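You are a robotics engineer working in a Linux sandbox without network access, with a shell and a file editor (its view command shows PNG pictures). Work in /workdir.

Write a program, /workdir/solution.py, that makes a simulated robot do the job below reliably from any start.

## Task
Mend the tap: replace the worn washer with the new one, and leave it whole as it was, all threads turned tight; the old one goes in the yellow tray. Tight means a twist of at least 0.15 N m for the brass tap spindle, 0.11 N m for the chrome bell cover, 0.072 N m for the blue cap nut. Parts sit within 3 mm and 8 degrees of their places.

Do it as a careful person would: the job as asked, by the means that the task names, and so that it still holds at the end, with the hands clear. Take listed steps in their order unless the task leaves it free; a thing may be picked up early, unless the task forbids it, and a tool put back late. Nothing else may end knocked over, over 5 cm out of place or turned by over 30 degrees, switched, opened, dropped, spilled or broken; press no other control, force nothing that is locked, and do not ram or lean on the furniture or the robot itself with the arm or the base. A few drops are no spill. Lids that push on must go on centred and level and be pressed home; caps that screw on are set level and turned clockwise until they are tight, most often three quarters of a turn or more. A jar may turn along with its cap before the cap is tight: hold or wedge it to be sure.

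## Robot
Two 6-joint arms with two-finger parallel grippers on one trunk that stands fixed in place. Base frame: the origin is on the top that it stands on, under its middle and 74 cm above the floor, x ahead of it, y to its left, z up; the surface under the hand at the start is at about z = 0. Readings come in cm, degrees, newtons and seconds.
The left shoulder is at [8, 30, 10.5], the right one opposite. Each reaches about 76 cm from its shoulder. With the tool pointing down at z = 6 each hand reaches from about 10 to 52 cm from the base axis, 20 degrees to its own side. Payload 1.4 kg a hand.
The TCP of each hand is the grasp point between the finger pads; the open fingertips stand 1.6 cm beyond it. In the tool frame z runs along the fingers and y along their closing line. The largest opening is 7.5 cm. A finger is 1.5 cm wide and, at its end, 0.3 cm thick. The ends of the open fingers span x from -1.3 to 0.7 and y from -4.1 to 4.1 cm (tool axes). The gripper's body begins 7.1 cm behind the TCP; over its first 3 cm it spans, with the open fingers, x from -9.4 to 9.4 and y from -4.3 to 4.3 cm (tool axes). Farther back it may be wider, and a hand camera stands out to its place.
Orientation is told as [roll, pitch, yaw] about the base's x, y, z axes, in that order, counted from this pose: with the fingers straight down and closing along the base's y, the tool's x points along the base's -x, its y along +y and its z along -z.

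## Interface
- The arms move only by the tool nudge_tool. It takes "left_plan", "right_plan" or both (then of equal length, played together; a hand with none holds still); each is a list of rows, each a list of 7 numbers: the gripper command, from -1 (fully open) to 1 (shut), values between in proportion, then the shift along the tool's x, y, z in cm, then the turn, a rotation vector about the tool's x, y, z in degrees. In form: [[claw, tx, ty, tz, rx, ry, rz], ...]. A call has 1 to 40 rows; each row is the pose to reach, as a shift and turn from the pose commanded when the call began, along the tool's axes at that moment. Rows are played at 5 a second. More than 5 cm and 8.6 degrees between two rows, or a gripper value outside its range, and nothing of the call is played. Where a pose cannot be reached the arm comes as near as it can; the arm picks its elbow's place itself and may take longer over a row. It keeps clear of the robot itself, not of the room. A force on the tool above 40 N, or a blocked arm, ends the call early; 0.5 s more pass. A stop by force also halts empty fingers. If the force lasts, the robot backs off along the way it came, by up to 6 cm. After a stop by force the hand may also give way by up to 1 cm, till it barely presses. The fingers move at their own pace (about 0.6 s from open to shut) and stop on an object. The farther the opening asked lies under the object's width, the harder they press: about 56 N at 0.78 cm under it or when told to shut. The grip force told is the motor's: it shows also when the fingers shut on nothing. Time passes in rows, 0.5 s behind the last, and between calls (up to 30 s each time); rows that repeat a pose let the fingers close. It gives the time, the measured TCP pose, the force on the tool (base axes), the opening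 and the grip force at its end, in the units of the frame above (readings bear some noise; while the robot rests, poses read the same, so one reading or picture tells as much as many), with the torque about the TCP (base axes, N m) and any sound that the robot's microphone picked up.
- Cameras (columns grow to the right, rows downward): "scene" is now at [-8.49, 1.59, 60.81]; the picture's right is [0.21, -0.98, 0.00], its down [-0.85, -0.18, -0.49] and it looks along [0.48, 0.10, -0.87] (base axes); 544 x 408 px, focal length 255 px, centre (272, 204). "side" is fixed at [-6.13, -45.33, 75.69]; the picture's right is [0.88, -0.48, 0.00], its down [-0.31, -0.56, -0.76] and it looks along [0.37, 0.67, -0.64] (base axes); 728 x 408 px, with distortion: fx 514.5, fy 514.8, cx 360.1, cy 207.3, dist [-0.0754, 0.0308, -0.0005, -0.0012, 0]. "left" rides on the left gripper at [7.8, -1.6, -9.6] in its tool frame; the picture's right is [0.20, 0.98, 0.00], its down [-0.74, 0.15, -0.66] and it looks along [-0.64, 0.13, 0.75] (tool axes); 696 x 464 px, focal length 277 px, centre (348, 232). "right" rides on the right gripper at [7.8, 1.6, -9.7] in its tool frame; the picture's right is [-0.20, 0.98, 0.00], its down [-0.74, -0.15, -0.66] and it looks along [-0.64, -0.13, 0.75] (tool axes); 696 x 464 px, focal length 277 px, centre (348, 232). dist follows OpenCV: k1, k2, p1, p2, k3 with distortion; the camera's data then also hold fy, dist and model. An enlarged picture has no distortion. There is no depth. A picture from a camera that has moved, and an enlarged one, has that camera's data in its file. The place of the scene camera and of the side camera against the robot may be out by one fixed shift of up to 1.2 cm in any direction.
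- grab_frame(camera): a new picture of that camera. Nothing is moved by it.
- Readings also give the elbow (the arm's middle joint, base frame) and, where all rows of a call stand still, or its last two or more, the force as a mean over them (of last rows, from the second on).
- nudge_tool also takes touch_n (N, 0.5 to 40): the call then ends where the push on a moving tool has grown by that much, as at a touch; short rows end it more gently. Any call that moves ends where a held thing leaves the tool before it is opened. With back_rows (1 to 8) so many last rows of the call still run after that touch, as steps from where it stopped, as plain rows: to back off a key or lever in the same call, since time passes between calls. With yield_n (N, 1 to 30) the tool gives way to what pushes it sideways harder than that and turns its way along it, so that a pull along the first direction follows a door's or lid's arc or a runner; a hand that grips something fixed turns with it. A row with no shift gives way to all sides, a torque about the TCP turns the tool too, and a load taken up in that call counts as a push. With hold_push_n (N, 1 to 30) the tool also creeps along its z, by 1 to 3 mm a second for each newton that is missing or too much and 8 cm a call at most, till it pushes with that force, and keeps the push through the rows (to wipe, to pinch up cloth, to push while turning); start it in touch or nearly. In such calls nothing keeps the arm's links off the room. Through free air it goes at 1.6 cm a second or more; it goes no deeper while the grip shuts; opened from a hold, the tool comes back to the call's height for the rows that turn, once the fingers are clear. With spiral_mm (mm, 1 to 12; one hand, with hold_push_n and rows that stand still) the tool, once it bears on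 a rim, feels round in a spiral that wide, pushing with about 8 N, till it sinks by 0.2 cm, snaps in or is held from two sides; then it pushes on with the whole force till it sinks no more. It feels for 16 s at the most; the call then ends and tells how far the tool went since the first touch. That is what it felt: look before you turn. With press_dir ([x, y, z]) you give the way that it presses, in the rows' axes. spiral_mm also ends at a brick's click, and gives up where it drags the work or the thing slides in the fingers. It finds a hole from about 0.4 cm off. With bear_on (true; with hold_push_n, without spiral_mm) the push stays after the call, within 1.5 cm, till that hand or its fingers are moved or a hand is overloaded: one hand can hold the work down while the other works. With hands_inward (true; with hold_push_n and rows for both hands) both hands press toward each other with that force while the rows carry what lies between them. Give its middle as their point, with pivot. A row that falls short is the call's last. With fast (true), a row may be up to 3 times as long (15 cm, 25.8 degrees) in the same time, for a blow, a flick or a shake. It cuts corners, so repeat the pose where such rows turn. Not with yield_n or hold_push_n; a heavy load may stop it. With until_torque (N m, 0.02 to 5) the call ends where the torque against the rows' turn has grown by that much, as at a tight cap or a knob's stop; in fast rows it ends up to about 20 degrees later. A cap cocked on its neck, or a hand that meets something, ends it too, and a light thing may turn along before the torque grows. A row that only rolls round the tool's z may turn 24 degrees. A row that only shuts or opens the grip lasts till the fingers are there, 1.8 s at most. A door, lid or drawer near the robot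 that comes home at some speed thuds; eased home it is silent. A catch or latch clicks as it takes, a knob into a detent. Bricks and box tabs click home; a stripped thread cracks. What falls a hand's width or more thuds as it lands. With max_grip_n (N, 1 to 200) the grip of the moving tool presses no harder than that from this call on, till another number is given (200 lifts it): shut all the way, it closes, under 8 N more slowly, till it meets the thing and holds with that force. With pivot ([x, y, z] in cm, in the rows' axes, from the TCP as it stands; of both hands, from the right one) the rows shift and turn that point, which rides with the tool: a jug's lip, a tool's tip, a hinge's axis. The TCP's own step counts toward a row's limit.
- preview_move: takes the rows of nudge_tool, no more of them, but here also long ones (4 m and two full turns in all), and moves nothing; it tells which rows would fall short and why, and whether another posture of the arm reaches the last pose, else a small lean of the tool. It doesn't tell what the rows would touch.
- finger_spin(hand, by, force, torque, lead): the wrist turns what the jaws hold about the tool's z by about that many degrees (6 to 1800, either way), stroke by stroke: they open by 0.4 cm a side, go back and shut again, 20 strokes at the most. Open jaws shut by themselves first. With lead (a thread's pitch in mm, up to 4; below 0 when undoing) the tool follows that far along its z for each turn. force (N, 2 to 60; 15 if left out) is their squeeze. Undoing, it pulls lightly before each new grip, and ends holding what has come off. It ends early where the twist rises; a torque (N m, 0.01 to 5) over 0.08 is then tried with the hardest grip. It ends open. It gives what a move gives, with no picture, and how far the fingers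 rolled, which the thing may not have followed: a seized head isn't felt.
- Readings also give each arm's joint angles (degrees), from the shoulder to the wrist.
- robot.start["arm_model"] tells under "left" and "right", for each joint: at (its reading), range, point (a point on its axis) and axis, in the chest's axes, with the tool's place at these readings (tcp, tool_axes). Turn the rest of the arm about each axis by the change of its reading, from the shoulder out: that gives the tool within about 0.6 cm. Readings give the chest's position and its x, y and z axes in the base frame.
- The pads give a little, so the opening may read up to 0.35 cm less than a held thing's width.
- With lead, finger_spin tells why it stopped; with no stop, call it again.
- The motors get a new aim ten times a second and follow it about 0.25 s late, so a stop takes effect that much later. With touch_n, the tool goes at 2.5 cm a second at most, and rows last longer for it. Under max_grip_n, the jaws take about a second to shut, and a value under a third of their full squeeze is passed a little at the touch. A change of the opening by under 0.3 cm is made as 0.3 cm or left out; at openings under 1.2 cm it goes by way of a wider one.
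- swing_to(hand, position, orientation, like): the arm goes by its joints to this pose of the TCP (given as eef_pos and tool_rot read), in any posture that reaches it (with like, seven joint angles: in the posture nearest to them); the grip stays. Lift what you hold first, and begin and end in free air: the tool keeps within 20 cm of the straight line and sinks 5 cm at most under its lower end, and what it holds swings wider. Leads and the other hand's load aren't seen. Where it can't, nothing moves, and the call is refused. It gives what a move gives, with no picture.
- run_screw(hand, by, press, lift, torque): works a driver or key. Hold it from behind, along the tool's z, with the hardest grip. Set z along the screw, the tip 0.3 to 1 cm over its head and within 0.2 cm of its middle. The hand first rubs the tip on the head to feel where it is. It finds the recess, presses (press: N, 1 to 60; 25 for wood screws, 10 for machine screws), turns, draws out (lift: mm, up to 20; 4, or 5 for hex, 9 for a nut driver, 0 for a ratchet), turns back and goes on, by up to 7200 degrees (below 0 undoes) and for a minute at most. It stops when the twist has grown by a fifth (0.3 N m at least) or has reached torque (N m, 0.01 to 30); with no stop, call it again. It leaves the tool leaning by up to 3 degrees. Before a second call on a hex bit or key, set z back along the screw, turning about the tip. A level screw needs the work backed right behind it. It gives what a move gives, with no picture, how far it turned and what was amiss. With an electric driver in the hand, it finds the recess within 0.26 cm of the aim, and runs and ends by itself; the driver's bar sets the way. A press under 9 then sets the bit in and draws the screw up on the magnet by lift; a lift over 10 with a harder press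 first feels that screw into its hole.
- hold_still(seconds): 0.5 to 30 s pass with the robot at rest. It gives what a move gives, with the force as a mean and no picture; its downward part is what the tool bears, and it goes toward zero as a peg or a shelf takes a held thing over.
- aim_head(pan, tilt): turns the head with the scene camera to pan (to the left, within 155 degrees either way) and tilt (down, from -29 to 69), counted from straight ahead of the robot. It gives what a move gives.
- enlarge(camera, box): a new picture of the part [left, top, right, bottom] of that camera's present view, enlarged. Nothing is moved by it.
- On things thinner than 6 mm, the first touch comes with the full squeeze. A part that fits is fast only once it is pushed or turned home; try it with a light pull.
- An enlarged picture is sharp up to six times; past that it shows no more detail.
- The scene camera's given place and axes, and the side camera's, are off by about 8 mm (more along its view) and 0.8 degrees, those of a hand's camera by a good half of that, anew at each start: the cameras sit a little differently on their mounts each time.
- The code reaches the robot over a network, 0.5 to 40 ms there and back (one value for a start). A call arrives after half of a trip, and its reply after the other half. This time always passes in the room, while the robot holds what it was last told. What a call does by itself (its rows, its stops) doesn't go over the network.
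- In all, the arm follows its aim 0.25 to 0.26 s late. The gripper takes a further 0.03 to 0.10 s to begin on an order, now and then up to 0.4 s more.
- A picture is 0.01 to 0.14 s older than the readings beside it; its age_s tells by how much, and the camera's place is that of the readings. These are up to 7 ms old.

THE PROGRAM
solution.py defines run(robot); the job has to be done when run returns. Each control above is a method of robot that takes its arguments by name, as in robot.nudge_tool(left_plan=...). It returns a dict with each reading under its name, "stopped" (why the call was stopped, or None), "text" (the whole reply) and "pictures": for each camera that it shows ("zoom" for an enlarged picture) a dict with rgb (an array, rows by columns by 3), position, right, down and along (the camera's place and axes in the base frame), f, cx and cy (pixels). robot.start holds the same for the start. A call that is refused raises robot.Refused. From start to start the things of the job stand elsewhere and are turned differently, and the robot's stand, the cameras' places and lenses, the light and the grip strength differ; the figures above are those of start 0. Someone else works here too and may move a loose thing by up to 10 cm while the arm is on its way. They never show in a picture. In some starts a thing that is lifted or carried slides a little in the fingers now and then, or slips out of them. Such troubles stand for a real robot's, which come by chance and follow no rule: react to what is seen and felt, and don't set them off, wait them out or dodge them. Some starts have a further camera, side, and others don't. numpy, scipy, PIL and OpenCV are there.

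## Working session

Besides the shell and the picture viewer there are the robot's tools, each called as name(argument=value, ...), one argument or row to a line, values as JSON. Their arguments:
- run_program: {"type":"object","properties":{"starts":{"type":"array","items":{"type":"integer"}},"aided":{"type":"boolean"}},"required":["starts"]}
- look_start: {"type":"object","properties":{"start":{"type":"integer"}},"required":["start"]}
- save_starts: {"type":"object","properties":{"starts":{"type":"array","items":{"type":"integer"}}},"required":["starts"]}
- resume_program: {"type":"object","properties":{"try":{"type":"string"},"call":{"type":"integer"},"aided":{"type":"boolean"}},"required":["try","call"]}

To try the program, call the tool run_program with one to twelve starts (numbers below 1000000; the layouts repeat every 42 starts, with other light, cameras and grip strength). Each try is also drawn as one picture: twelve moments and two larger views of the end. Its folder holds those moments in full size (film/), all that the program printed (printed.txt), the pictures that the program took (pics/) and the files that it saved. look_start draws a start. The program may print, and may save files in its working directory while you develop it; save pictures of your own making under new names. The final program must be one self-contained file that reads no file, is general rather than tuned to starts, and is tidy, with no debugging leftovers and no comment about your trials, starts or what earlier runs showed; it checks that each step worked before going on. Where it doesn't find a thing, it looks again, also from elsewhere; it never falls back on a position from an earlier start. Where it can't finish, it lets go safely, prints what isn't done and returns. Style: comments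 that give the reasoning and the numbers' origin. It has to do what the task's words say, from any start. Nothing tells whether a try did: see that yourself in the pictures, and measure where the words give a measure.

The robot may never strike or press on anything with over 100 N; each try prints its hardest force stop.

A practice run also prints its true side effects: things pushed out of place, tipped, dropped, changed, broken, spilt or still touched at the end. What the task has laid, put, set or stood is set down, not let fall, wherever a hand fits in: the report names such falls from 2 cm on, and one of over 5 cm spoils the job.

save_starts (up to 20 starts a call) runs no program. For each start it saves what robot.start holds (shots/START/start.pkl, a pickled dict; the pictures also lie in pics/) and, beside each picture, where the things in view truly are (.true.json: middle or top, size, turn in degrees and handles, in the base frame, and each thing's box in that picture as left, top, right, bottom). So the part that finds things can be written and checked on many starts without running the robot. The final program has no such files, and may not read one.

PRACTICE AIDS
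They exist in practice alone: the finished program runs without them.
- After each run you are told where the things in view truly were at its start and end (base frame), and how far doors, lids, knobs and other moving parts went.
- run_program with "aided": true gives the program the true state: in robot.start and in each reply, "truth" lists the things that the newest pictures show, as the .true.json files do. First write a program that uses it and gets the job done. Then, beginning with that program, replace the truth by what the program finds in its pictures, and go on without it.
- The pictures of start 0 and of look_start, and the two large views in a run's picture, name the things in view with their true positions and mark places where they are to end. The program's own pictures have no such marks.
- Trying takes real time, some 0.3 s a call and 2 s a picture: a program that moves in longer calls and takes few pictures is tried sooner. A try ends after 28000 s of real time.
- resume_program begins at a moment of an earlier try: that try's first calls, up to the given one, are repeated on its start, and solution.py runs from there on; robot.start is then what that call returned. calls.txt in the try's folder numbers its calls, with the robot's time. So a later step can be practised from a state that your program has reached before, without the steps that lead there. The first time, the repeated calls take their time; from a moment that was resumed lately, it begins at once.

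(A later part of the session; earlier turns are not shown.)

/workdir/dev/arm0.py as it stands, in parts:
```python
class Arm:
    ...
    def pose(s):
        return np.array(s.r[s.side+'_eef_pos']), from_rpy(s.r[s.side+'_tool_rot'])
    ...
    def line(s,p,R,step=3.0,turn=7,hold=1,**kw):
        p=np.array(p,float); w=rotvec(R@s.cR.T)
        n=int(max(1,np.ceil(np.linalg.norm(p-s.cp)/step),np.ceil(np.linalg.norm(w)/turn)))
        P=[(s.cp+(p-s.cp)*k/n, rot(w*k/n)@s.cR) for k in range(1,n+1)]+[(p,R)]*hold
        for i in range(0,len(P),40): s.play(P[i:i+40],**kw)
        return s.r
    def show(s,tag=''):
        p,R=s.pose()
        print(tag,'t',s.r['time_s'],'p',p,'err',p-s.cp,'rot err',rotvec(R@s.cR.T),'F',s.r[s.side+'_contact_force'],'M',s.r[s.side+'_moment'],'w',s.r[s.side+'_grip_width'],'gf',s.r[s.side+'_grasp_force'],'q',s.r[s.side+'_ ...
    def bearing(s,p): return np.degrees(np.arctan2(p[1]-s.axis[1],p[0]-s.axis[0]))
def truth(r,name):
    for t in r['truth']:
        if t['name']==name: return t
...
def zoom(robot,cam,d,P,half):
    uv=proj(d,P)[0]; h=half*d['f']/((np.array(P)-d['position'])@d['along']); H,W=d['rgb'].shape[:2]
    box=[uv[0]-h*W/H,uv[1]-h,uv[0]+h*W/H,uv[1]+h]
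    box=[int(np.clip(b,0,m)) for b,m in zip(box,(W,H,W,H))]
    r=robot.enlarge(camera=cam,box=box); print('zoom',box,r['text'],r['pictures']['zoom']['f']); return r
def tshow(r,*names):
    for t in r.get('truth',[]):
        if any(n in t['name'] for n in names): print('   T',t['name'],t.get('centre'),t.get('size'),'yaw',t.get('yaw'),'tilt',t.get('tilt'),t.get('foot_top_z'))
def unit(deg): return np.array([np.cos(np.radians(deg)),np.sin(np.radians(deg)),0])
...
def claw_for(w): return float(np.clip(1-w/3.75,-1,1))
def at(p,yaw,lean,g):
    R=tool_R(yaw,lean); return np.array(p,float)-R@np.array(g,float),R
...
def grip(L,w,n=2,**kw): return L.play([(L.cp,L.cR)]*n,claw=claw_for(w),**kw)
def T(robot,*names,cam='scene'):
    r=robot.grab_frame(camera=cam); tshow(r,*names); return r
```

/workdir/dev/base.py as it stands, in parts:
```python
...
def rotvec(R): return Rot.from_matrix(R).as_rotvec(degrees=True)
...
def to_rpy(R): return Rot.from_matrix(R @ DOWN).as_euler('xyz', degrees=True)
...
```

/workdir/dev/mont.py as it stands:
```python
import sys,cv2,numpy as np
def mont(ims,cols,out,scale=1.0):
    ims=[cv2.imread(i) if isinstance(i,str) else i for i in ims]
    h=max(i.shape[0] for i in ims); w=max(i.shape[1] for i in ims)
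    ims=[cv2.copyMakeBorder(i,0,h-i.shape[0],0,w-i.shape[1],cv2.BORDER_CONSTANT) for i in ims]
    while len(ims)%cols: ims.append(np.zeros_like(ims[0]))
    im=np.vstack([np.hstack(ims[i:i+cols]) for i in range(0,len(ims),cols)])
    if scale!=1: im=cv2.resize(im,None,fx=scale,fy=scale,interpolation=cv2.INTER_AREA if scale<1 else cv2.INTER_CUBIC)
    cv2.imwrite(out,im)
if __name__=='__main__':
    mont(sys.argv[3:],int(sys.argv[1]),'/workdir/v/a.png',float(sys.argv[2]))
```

View /workdir/v/a.png

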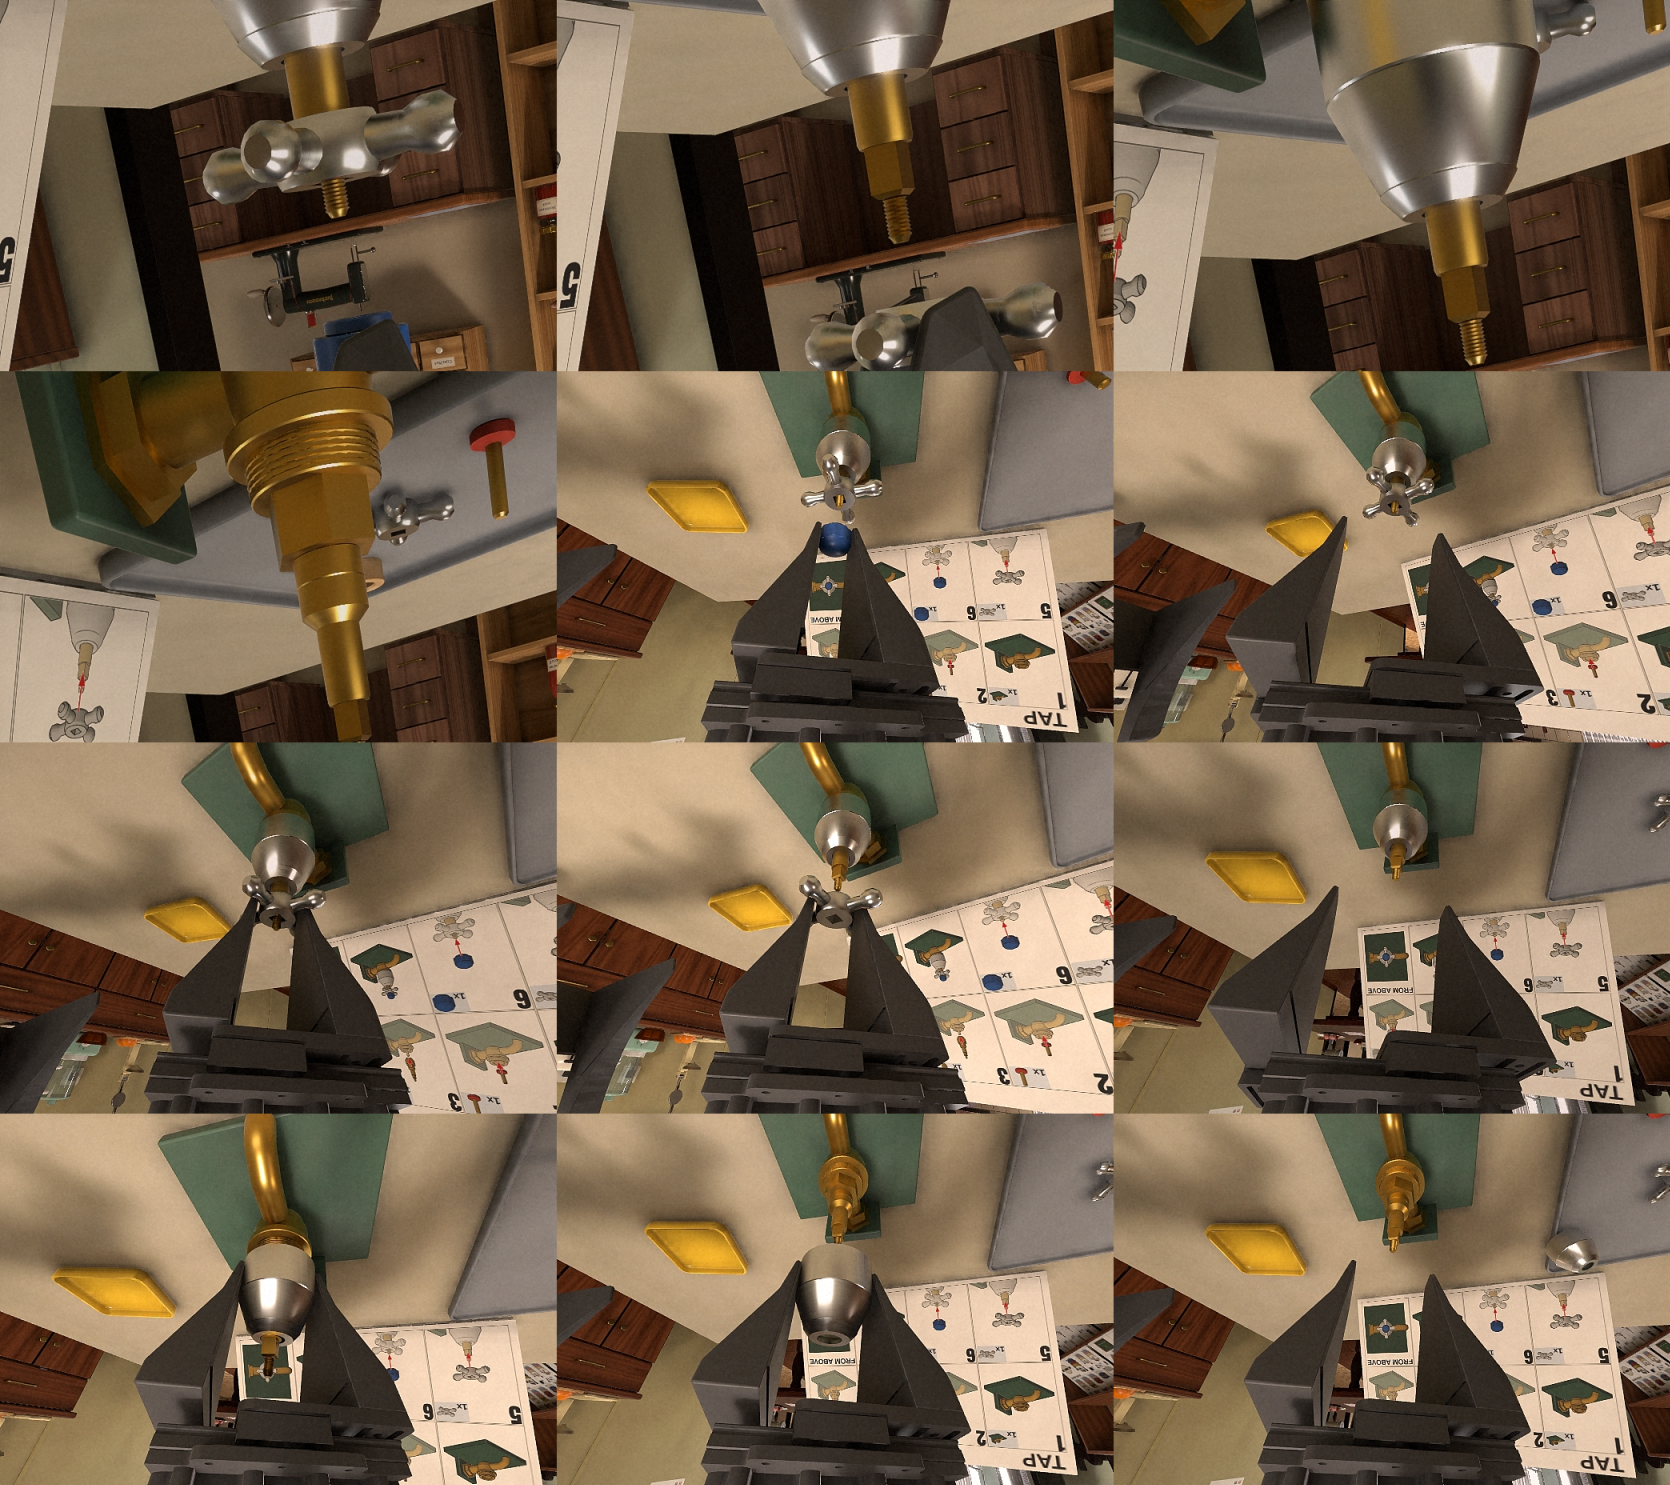

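```bash
cd /workdir; cat > dev/e5.py <<'E'
def arcrows(p,y0,y1,lean,g,rise,step):
    n=int(np.ceil(abs(y1-y0)/step))
    return [at(p+Z*rise*k/n,y0+(y1-y0)*k/n,lean,g) for k in range(1,n+1)]
def playc(L,P,claws,**kw):
    rows=[[float(x) for x in [c,*(L.cR.T@(p-L.cp)),*rotvec(L.cR.T@R)]] for (p,R),c in zip(P,claws)]
    t0=time.time(); s0=L.r['time_s']
    L.r=L.robot.nudge_tool(left_plan=rows,**kw); L.cp,L.cR=P[-1]; L.claw=claws[-1]
    if L.r['stopped']: print('STOP',L.r['stopped'])
    return time.time()-t0, L.r['time_s']-s0, len(rows)
def run(robot):
    L=Arm(robot,'left'); Rr=Arm(robot,'right')
    c=np.array([28.8,16.3,0]); y=L.bearing(c); g=[0.1,0,1.1]; lean=18
    L.cp,L.cR=at(c+17*Z,y,lean,g); L.claw=claw_for(4.5)
    t0=time.time(); d=robot.grab_frame(camera='right')['pictures']['right']; print('pic',time.time()-t0)
    t0=time.time(); zoom(robot,'right',d,c+8*Z,3); print('zoom',time.time()-t0)
    zoom(robot,'right',d,c+12*Z,3)
    p=c+8.0*Z; y0=y+(-95-y+30)%60-30-60; print(y,y0)
    L.line(*at(c+12*Z,y0,lean,g)); L.line(*at(p,y0,lean,g))
    w=claw_for(4.0)
    for k in range(20):
        P=[(L.cp,L.cR)]*2+arcrows(p,y0,y0+120,lean,g,0.05,20); p=p+0.05*Z
        P+=[P[-1]]
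        a=playc(L,P,[1]*len(P),fast=True,max_grip_n=25)
        M=L.r['left_moment'][2]; z0=L.pose()[0][2]
        L.line(L.cp+0.7*Z,L.cR)
        t=truth(robot.grab_frame(camera='scene'),'brass tap spindle') if k%3==0 else None
        print(k+1,np.round(a,1),'w',L.r['left_grip_width'],'M',M,'dz %.2f'%(L.pose()[0][2]-z0),t and (t['centre'],t['yaw'],t['tilt']))
        if L.pose()[0][2]-z0>0.4: break
        P=[at(p,y0+120,lean,g)]*3+arcrows(p,y0+120,y0,lean,g,0,24); P+=[P[-1]]
        print(np.round(playc(L,P,[1]+[w]*(len(P)-1),fast=True),1))
    L.line(*at(p+0.7*Z,y,lean,g)); T(robot,'spindle','washer',cam='left')
    L.line(*at(p+5*Z,y,lean,g),step=0.5); T(robot,'spindle','washer',cam='left')
    zoom(robot,'right',d,c+9.5*Z,4)
E
cat dev/base.py dev/arm0.py dev/e5.py > solution.py
```

```text
(no output)
```

resume_program(
  try="runs/008_start7",
  call=210,
  aided=true,
)

```text
start 7: the program ran to its end; ended at 484 s after 53 calls; force stops 0; side effects: canilla spindle is still touched; picture: runs/009_start7/film.png
truly, at the start (base frame, cm): tap in its holder middle [28.7, 16.3, 3.6], turned -95.0 degrees; new washer middle [30.8, 35.8, 2.2], turned -83.0 degrees; chrome cross handle middle [28.8, 16.3, 12.7], turned -95.0 degrees; chrome bell cover middle [28.8, 16.3, 8.6], turned -95.0 degrees; blue cap nut middle [28.8, 16.3, 14.2], turned -95.0 degrees; canilla scrap top [36.5, -9.2, 0.4], turned -104.0 degrees; grey parts tray middle [37.1, 41.5, 0.9], turned -83.0 degrees; yellow tray middle [36.5, -9.2, 0.9], turned -104.0 degrees; tap leaflet middle [62.8, 21.0, 13.3], turned -89.0 degrees
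truly, at the end (base frame, cm): tap in its holder middle [28.7, 16.3, 3.6], turned -95.0 degrees; new washer middle [30.4, 37.1, 2.2], turned -84.0 degrees; chrome cross handle middle [37.3, 41.9, 1.1], turned -23.0 degrees; brass tap spindle middle [28.8, 16.4, 15.6], turned -57.0 degrees; chrome bell cover middle [44.3, 34.6, 3.3], turned -5.0 degrees; blue cap nut middle [29.4, 49.3, 1.4], turned 19.0 degrees; worn washer middle [28.8, 16.3, 7.3], turned -95.0 degrees; canilla scrap top [36.5, -9.2, 0.4], turned -104.0 degrees; yellow tray middle [36.5, -9.2, 0.9], turned -104.0 degrees; grey parts tray middle [36.8, 42.9, 0.9], turned -84.0 degrees; tap leaflet middle [62.8, 21.0, 13.3], turned -89.0 degrees
pic 1.3424961566925049
zoom [285, 3, 390, 73] 6.63 times; it has an f, cx and cy of its own 1834.7
zoom 0.7539703845977783
zoom [297, 56, 396, 123] 6.92 times; it has an f, cx and cy of its own 1916.8
-31.000697712972208 -95.0
1 [6.1 3.8 9. ] w 2.38 M -0.05 dz 0.05 ([28.8, 16.3, 10.3], -6.0, 0)
[2.8 2.6 9. ]
2 [6.2 3.1 9. ] w 2.37 M -0.07 dz 0.05 None
[2.7 2.5 9. ]
3 [5.6 3.1 9. ] w 2.37 M -0.06 dz 0.04 None
[2.6 2.5 9. ]
4 [5.6 3.1 9. ] w 2.37 M -0.04 dz 0.03 ([28.8, 16.3, 10.4], -2.0, 0)
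[2.8 2.5 9. ]
5 [5.  3.1 9. ] w 2.37 M 0.0 dz 0.08 None
[2.9 2.5 9. ]
6 [5.4 3.3 9. ] w 2.37 M -0.03 dz 0.03 None
[2.5 2.5 9. ]
7 [5.4 3.1 9. ] w 2.37 M -0.02 dz 0.03 ([28.8, 16.3, 10.6], -2.0, 0)
[2.4 2.5 9. ]
8 [4.7 3.1 9. ] w 2.37 M -0.03 dz 0.03 None
[3.2 2.5 9. ]
9 [5.9 3.1 9. ] w 2.37 M -0.04 dz 0.03 None
[3.1 2.5 9. ]
10 [6.1 3.1 9. ] w 2.37 M 0.02 dz 0.04 ([28.8, 16.3, 10.7], -2.0, 0)
[2.8 2.5 9. ]
11 [6.  3.2 9. ] w 2.37 M -0.02 dz 0.03 None
[2.9 2.5 9. ]
12 [5.1 3.1 9. ] w 2.37 M -0.01 dz 0.05 None
[2.3 2.5 9. ]
13 [4.6 3.1 9. ] w 2.38 M 0.01 dz 0.55 ([28.9, 16.5, 11.4], -2.0, 2)
   T new washer [30.4, 37.1, 2.2] [1.9, 1.9, 3.4] yaw -84.0 tilt 0 [0.5, 3.9]
   T brass tap spindle [28.8, 16.2, 11.4] [2.4, 2.8, 7.6] yaw -57.0 tilt 1 [7.6, 15.3]
   T worn washer [28.8, 16.3, 7.3] [1.9, 1.9, 3.4] yaw -95.0 tilt 0 [5.6, 9.0]
   T new washer [30.4, 37.1, 2.2] [1.9, 1.9, 3.4] yaw -84.0 tilt 0 [0.5, 3.9]
   T brass tap spindle [28.8, 16.4, 15.6] [2.4, 2.8, 7.6] yaw -57.0 tilt 1 [11.8, 19.4]
   T worn washer [28.8, 16.3, 7.3] [1.9, 1.9, 3.4] yaw -95.0 tilt 0 [5.6, 9.0]
zoom [272, 12, 410, 104] 5.04 times; it has an f, cx and cy of its own 1396.0
```

```bash
cd /workdir; R=$(ls -d runs/* | tail -1); echo $R; cut -c1-130 $R/printed.txt | head -12; python3 dev/mont.py 3 0.8 $(ls $R/pics/*zoom.png | tail -3) $(ls $R/pics/*left.png | tail -2); tail -1 $R/calls.txt
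```

```text
runs/009_start7
pic 1.3424961566925049
zoom [285, 3, 390, 73] 6.63 times; it has an f, cx and cy of its own 1834.7
zoom 0.7539703845977783
zoom [297, 56, 396, 123] 6.92 times; it has an f, cx and cy of its own 1916.8
-31.000697712972208 -95.0
1 [6.1 3.8 9. ] w 2.38 M -0.05 dz 0.05 ([28.8, 16.3, 10.3], -6.0, 0)
[2.8 2.6 9. ]
2 [6.2 3.1 9. ] w 2.37 M -0.07 dz 0.05 None
[2.7 2.5 9. ]
3 [5.6 3.1 9. ] w 2.37 M -0.06 dz 0.04 None
[2.6 2.5 9. ]
4 [5.6 3.1 9. ] w 2.37 M -0.04 dz 0.03 ([28.8, 16.3, 10.4], -2.0, 0)
263 483.8 s enlarge
```

View /workdir/v/a.png

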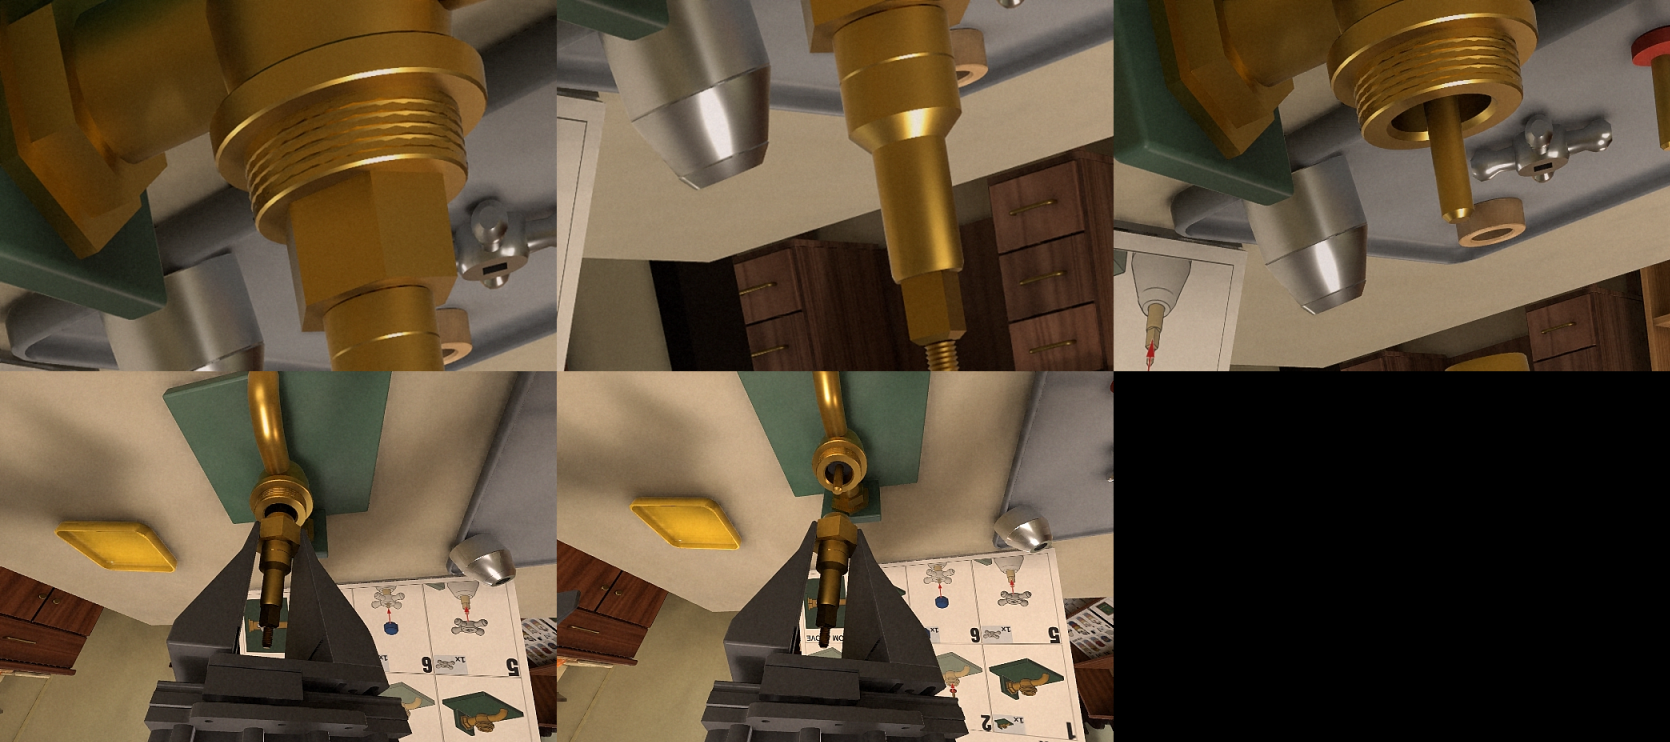

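```bash
cd /workdir; sed -n '1,9p' dev/e5.py >> dev/arm0.py; cat > dev/e6.py <<'E'
g=[0.1,0,1.1]; lean=18
def back(L,p,y0,y1,w):
    P=[(L.cp,L.cR)]*2+arcrows(p,y0,y1,lean,g,0,24); P+=[P[-1]]
    playc(L,P,[claw_for(w)]*len(P),fast=True)
def fwd(L,p,y0,y1,rise,**kw):
    P=[(L.cp,L.cR)]*2+arcrows(p,y0,y1,lean,g,rise,20); P+=[P[-1]]
    playc(L,P,[1]*len(P),fast=True,**kw)
def tr(robot,name):
    r=robot.grab_frame(camera='left'); t=truth(r,name)
    if t is None: t=truth(robot.grab_frame(camera='scene'),name)
    print('   T',name,t['centre'],t['yaw'],t['tilt'],t['foot_top_z']); return t,r['pictures']['left']
def gp(L): return L.cp+L.cR@np.array(g)
def put(L,p,w):
    y=L.bearing(p)
    L.line(*at([p[0],p[1],gp(L)[2]],y,lean,g),step=4.5,hold=0)
    L.line(*at(p+Z,y,lean,g),step=4.5,hold=0); L.line(*at(p-0.3*Z,y,lean,g),step=0.4); L.show('put')
    grip(L,w); L.line(L.cp+12*Z,L.cR,step=4.5)
def run(robot):
    L=Arm(robot,'left')
    c=np.array([28.8,16.3,0]); y=L.bearing(c)
    L.cp,L.cR=at(c+17*Z,y,lean,g); L.claw=claw_for(4.5)
    d=robot.grab_frame(camera='right')['pictures']['right']
    p=c+8.0*Z; y0=-65
    L.line(*at(c+12*Z,y0,lean,g)); L.line(*at(p,y0,lean,g))
    for k in range(13):
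        fwd(L,p,y0,y0+120,0.05,max_grip_n=25); p=p+0.05*Z
        if k<12: back(L,p,y0+120,y0,4.0)
    L.line(*at(p+0.7*Z,y,lean,g)); L.line(*at(p+4*Z,y,lean,g),step=0.5)
    t,dl=tr(robot,'brass tap spindle')
    zoom(robot,'left',dl,c+13*Z,5)
    zoom(robot,'right',d,c+10*Z,3.5)
    L.line(*at(p+6*Z,y,lean,g))
    put(L,np.array([33,27.5,1.6]),4.5)
    t,dl=tr(robot,'brass tap spindle')
    L.line(*at(c+14*Z,y,lean,g),claw=claw_for(3))
    t,dl=tr(robot,'worn washer'); zoom(robot,'left',dl,c+7.5*Z,3)
    L.line(*at(c+8.2*Z,y,lean,g),step=1); grip(L,0,max_grip_n=20); L.show('stem')
    L.line(*at(c+12.5*Z,y,lean,g),step=0.5)
    t,dl=tr(robot,'worn washer'); zoom(robot,'left',dl,c+9*Z,4)
    zoom(robot,'right',d,c+9*Z,3)
    L.line(*at(c+15*Z,y,lean,g))
    L.line(*at([36.5,-9.2,15],L.bearing([36.5,-9.2]),30,g))
    L.line(*at([36.5,-9.2,4],L.bearing([36.5,-9.2]),30,g)); L.line(*at([36.5,-9.2,2.8],L.bearing([36.5,-9.2]),30,g),step=.4); L.show('yellow')
    grip(L,3); L.line(L.cp+6*Z,L.cR); t,dl=tr(robot,'worn washer'); zoom(robot,'left',dl,t['centre'],3)
    L.line(L.cp+8*Z,L.cR)
    L.line(*at(c+14*Z,y,lean,g)); dl=robot.grab_frame(camera='left')['pictures']['left']; zoom(robot,'left',dl,c+6.5*Z,3)
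    n=np.array([30.4,37.1,0]); yn=L.bearing(n)
    L.line(*at(n+14*Z,yn,lean,g)); L.line(*at(n+7*Z,yn,lean,g)); t,dl=tr(robot,'new washer'); zoom(robot,'left',dl,t['centre'],3)
    L.line(*at(n+3.1*Z,yn,lean,g),step=1); grip(L,0,max_grip_n=20); L.show('stem')
    L.line(*at(n+14*Z,yn,lean,g)); L.line(*at(c+14*Z,y,lean,g)); L.line(*at(c+10.2*Z,y,lean,g))
    for i in range(2):
        t,dl=tr(robot,'new washer'); e=c-t['centre']; e[2]=0; L.line(L.cp+e,L.cR)
    zoom(robot,'left',dl,c+8*Z,3); zoom(robot,'right',d,c+8*Z,3)
    L.line(L.cp-2.4*Z,L.cR,step=0.3); L.show('washer in'); t,dl=tr(robot,'new washer')
    grip(L,3); L.line(L.cp+6*Z,L.cR); t,dl=tr(robot,'new washer')
    pickle.dump((L.cp,L.cR),open('cmd.pkl','wb'))
E
cat dev/base.py dev/arm0.py dev/e6.py > solution.py
```

```text
(no output)
```

resume_program(
  try="runs/008_start7",
  call=210,
  aided=true,
)

```text
start 7: the program crashed; ended at 494 s after 57 calls; force stops 2, the hardest at 53 N; side effects: none; picture: runs/010_start7/film.png
truly, at the start (base frame, cm): tap in its holder middle [28.7, 16.3, 3.6], turned -95.0 degrees; new washer middle [30.8, 35.8, 2.2], turned -83.0 degrees; chrome cross handle middle [28.8, 16.3, 12.7], turned -95.0 degrees; chrome bell cover middle [28.8, 16.3, 8.6], turned -95.0 degrees; blue cap nut middle [28.8, 16.3, 14.2], turned -95.0 degrees; canilla scrap top [36.5, -9.2, 0.4], turned -104.0 degrees; grey parts tray middle [37.1, 41.5, 0.9], turned -83.0 degrees; yellow tray middle [36.5, -9.2, 0.9], turned -104.0 degrees; tap leaflet middle [62.8, 21.0, 13.3], turned -89.0 degrees
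truly, at the end (base frame, cm): tap in its holder middle [31.1, 27.2, 4.3], turned -72.0 degrees; new washer middle [30.5, 37.1, 2.2], turned -83.0 degrees; chrome cross handle middle [37.3, 41.9, 1.1], turned -23.0 degrees; brass tap spindle middle [31.5, 26.4, 11.5], turned -34.0 degrees; chrome bell cover middle [44.3, 34.6, 3.3], turned -5.0 degrees; blue cap nut middle [29.5, 49.3, 1.4], turned 19.0 degrees; canilla scrap top [36.5, -9.2, 0.4], turned -104.0 degrees; yellow tray middle [36.5, -9.2, 0.9], turned -104.0 degrees; tap leaflet middle [62.8, 21.0, 13.3], turned -89.0 degrees
   T brass tap spindle [27.2, 17.3, 11.2] -58.0 4 [7.3, 15.1]
zoom [169, 190, 500, 410] 2.10 times; it has an f, cx and cy of its own 582.0
zoom [282, 25, 402, 105] 5.80 times; it has an f, cx and cy of its own 1605.3
STOP stopped in row 3 (left hand): the force on the tool passed its limit at 53 N (the readings are from after the stop); the commanded pose is now the measured one
STOP stopped in row 14 (left hand): the force on the tool passed its limit at 44 N (the readings are from after the stop); the commanded pose is now the measured one
put t 475.8 p [31.12 26.88  9.85] err [0. 0. 0.] rot err [0. 0. 0.] F [-0.1, -3.0, 4.7] M [0.63, 0.18, 0.0] w 2.52 gf 23.5 q [6.8, -11.7, 0.0, 120.8, 52.2, 89.9, 0.9]
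   T brass tap spindle [31.5, 26.4, 11.5] -34.0 7 [7.5, 15.5]
   T worn washer [31.4, 26.8, 8.0] -72.0 7 [6.2, 9.8]
zoom [278, 73, 430, 175] 4.55 times; it has an f, cx and cy of its own 1259.1
stem t 484.3 p [28.53 16.43  8.67] err [-0.06  0.   -0.61] rot err [0.03 0.8  0.18] F [0.0, -0.1, 0.8] M [0.01, 0.03, -0.01] w 0.0 gf 46.4 q [30.8, -7.8, 0.0, 120.1, 50.4, 89.6, 0.1]
   T worn washer [31.4, 26.8, 8.0] -72.0 7 [6.2, 9.8]
zoom [238, 96, 461, 245] 3.11 times; it has an f, cx and cy of its own 861.9
zoom [288, 17, 391, 86] 6.72 times; it has an f, cx and cy of its own 1861.3
yellow t 492.1 p [36.04 -8.46  9.45] err [-0.18  0.37  5.65] rot err [ 0.07  1.05 -0.03] F [0.1, 0.6, 2.1] M [-0.06, 0.12, -0.16] w 0.0 gf 45.9 q [51.7, 31.1, 0.0, 73.9, 45.6, 89.1, 0.0]
Traceback (most recent call last):
  File "solution.py", line 135, in run
    grip(L,3); L.line(L.cp+6*Z,L.cR); t,dl=tr(robot,'worn washer'); zoom(robot,'left',dl,t['centre'],3)
                                           ~~^^^^^^^^^^^^^^^^^^^^^
  File "solution.py", line 102, in tr
    print('   T',name,t['centre'],t['yaw'],t['tilt'],t['foot_top_z']); return t,r['pictures']['left']
                      ~^^^^^^^^^^
TypeError: 'NoneType' object is not subscriptable
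```

```bash
cd /workdir; R=$(ls -d runs/* | tail -1); echo $R; ls $R; python3 dev/mont.py 3 0.8 $(ls $R/pics/*zoom.png | tail -10) ; tail -1 $R/calls.txt
```

```text
runs/010_start7
calls.txt
film
film.png
pics
printed.txt
solution.py
267 494.3 s grab_frame
```

View /workdir/v/a.png

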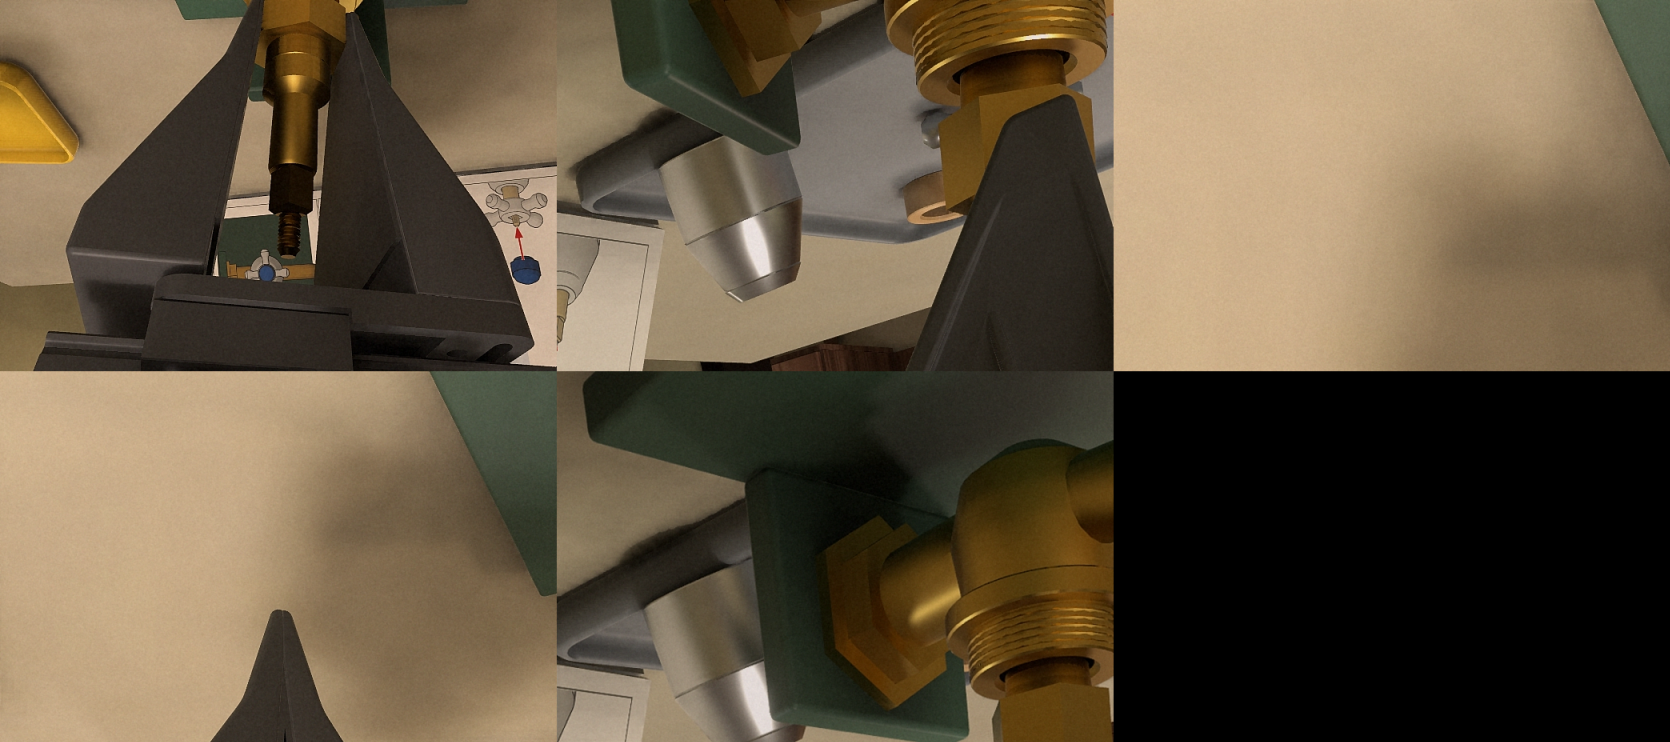

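```bash
cd /workdir; python3 - <<'E'
s=open('dev/e6.py').read()
s=s.replace("""    for k in range(13):
        fwd(L,p,y0,y0+120,0.05,max_grip_n=25); p=p+0.05*Z
        if k<12: back(L,p,y0+120,y0,4.0)
    L.line(*at(p+0.7*Z,y,lean,g)); L.line(*at(p+4*Z,y,lean,g),step=0.5)
""","""    for k in range(16):
        fwd(L,p,y0,y0+120,0.05,max_grip_n=25); p=p+0.05*Z
        if k>=12:
            z0=L.pose()[0][2]; L.line(L.cp+0.7*Z,L.cR)
            if L.pose()[0][2]-z0>0.4: break
            L.line(L.cp-0.7*Z,L.cR)
        back(L,p,y0+120,y0,4.0)
    print('strokes',k+1)
    L.line(L.cp+3.3*Z,L.cR,step=0.7); L.line(*at(p+4*Z,y,lean,g))
""").replace("[36.5,-9.2,15],L.bearing([36.5,-9.2]),30","[36.5,-9.2,12],L.bearing([36.5,-9.2]),36").replace("L.bearing([36.5,-9.2]),30","L.bearing([36.5,-9.2]),36").replace("L.line(L.cp+8*Z,L.cR)\n","L.line(L.cp+4*Z,L.cR)\n")
s=s.replace("pickle.dump((L.cp,L.cR),open('cmd.pkl','wb'))","print(repr(L.cp),to_rpy(L.cR))")
open('dev/e6.py','w').write(s)
E
cat dev/base.py dev/arm0.py dev/e6.py > solution.py
```

```text
(no output)
```

resume_program(
  try="runs/008_start7",
  call=210,
  aided=true,
)

```text
start 7: the program ran to its end; ended at 516 s after 82 calls; force stops 0; side effects: canilla worn was dropped, not set down; picture: runs/011_start7/film.png
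truly, at the start (base frame, cm): tap in its holder middle [28.7, 16.3, 3.6], turned -95.0 degrees; new washer middle [30.8, 35.8, 2.2], turned -83.0 degrees; chrome cross handle middle [28.8, 16.3, 12.7], turned -95.0 degrees; chrome bell cover middle [28.8, 16.3, 8.6], turned -95.0 degrees; blue cap nut middle [28.8, 16.3, 14.2], turned -95.0 degrees; canilla scrap top [36.5, -9.2, 0.4], turned -104.0 degrees; grey parts tray middle [37.1, 41.5, 0.9], turned -83.0 degrees; yellow tray middle [36.5, -9.2, 0.9], turned -104.0 degrees; tap leaflet middle [62.8, 21.0, 13.3], turned -89.0 degrees
truly, at the end (base frame, cm): tap in its holder middle [28.7, 16.3, 3.6], turned -95.0 degrees; new washer middle [30.4, 37.1, 2.2], turned -84.0 degrees; chrome cross handle middle [37.3, 41.9, 1.1], turned -23.0 degrees; brass tap spindle middle [33.3, 27.4, 3.8], turned -33.0 degrees; chrome bell cover middle [44.3, 34.6, 3.3], turned -5.0 degrees; blue cap nut middle [29.4, 49.3, 1.4], turned 19.0 degrees; worn washer middle [39.2, -11.9, 1.1], turned -150.0 degrees; canilla scrap top [36.5, -9.2, 0.4], turned -104.0 degrees; yellow tray middle [36.5, -9.2, 0.9], turned -104.0 degrees; tap leaflet middle [62.8, 21.0, 13.3], turned -89.0 degrees
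strokes 13
   T brass tap spindle [28.9, 16.3, 14.8] -58.0 1 [10.9, 18.6]
zoom [188, 110, 504, 321] 2.20 times; it has an f, cx and cy of its own 608.7
zoom [282, 25, 402, 105] 5.80 times; it has an f, cx and cy of its own 1605.3
put t 474.3 p [32.79 27.52  2.57] err [ 0.03 -0.    0.19] rot err [0.1  0.09 0.12] F [-0.3, -0.4, 2.2] M [0.02, 0.04, 0.0] w 2.37 gf 21.1 q [5.4, -3.1, 0.0, 130.4, 34.8, 90.1, 0.1]
   T brass tap spindle [33.3, 27.4, 3.8] -33.0 0 [0.0, 7.6]
   T worn washer [28.8, 16.3, 7.3] -95.0 0 [5.6, 9.0]
zoom [279, 70, 429, 170] 4.64 times; it has an f, cx and cy of its own 1284.3
stem t 483.2 p [28.59 16.34  9.29] err [-0.   -0.09  0.01] rot err [-0.16  0.1   0.24] F [-0.1, 0.0, 0.6] M [0.0, -0.01, -0.01] w 0.6 gf 18.1 q [31.0, -8.4, 0.0, 119.3, 51.1, 89.9, 0.3]
   T worn washer [28.8, 16.4, 11.4] -96.0 1 [9.6, 13.1]
zoom [240, 87, 461, 234] 3.15 times; it has an f, cx and cy of its own 871.7
zoom [288, 17, 391, 86] 6.72 times; it has an f, cx and cy of its own 1861.3
yellow t 490.8 p [36.28 -8.67 11.56] err [0.13 0.08 7.81] rot err [ 0.2  -0.26 -0.05] F [-1.7, 2.5, -1.0] M [-0.04, -0.03, -0.03] w 0.6 gf 18.0 q [52.0, 25.4, 0.0, 80.0, 38.5, 90.1, -0.3]
   T worn washer [39.2, -11.9, 1.1] -150.0 102 [-0.5, 2.7]
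zoom [282, 25, 400, 104] 5.87 times; it has an f, cx and cy of its own 1625.7
zoom [303, 1, 424, 82] 5.73 times; it has an f, cx and cy of its own 1585.5
   T new washer [30.4, 37.1, 2.2] -84.0 0 [0.5, 3.9]
zoom [294, 21, 422, 106] 5.44 times; it has an f, cx and cy of its own 1505.0
stem t 503.9 p [30.17 36.98 11.6 ] err [ 0.01 -0.05  7.42] rot err [0.06 0.12 0.11] F [-0.5, 0.7, -0.2] M [0.01, 0.0, 0.0] w 0.03 gf 0.0 q [-16.0, -11.4, 0.0, 116.5, 57.1, 90.2, 0.3]
   T new washer [30.4, 37.1, 2.2] -84.0 0 [0.5, 3.9]
   T new washer [30.4, 37.1, 2.2] -84.0 0 [0.5, 3.9]
STOP stopped in row 3 (left hand): the arm was blocked (hand on the other arm); the commanded pose is now the measured one
zoom [529, 0, 688, 54] 4.38 times; it has an f, cx and cy of its own 1211.6
zoom [285, 3, 390, 73] 6.63 times; it has an f, cx and cy of its own 1834.7
washer in t 514.6 p [31.39 -3.08 17.97] err [-0.06 -0.21  0.16] rot err [-0.94  0.64  1.2 ] F [1.2, -0.5, 1.0] M [-0.07, 0.04, -0.02] w 0.03 gf 0.1 q [57.1, 31.6, 0.0, 51.3, 81.9, 106.2, 18.1]
   T new washer [30.4, 37.1, 2.2] -84.0 0 [0.5, 3.9]
   T new washer [30.4, 37.1, 2.2] -84.0 0 [0.5, 3.9]
array([31.45, -2.87, 23.81]) [ 11.9 -19.4 -40.3]
```

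```bash
cd /workdir; R=$(ls -d runs/* | tail -1); echo $R;  python3 dev/mont.py 3 0.8 $(ls $R/pics/*zoom.png | tail -10) ; tail -1 $R/calls.txt
```

```text
runs/011_start7
292 516.5 s grab_frame
```

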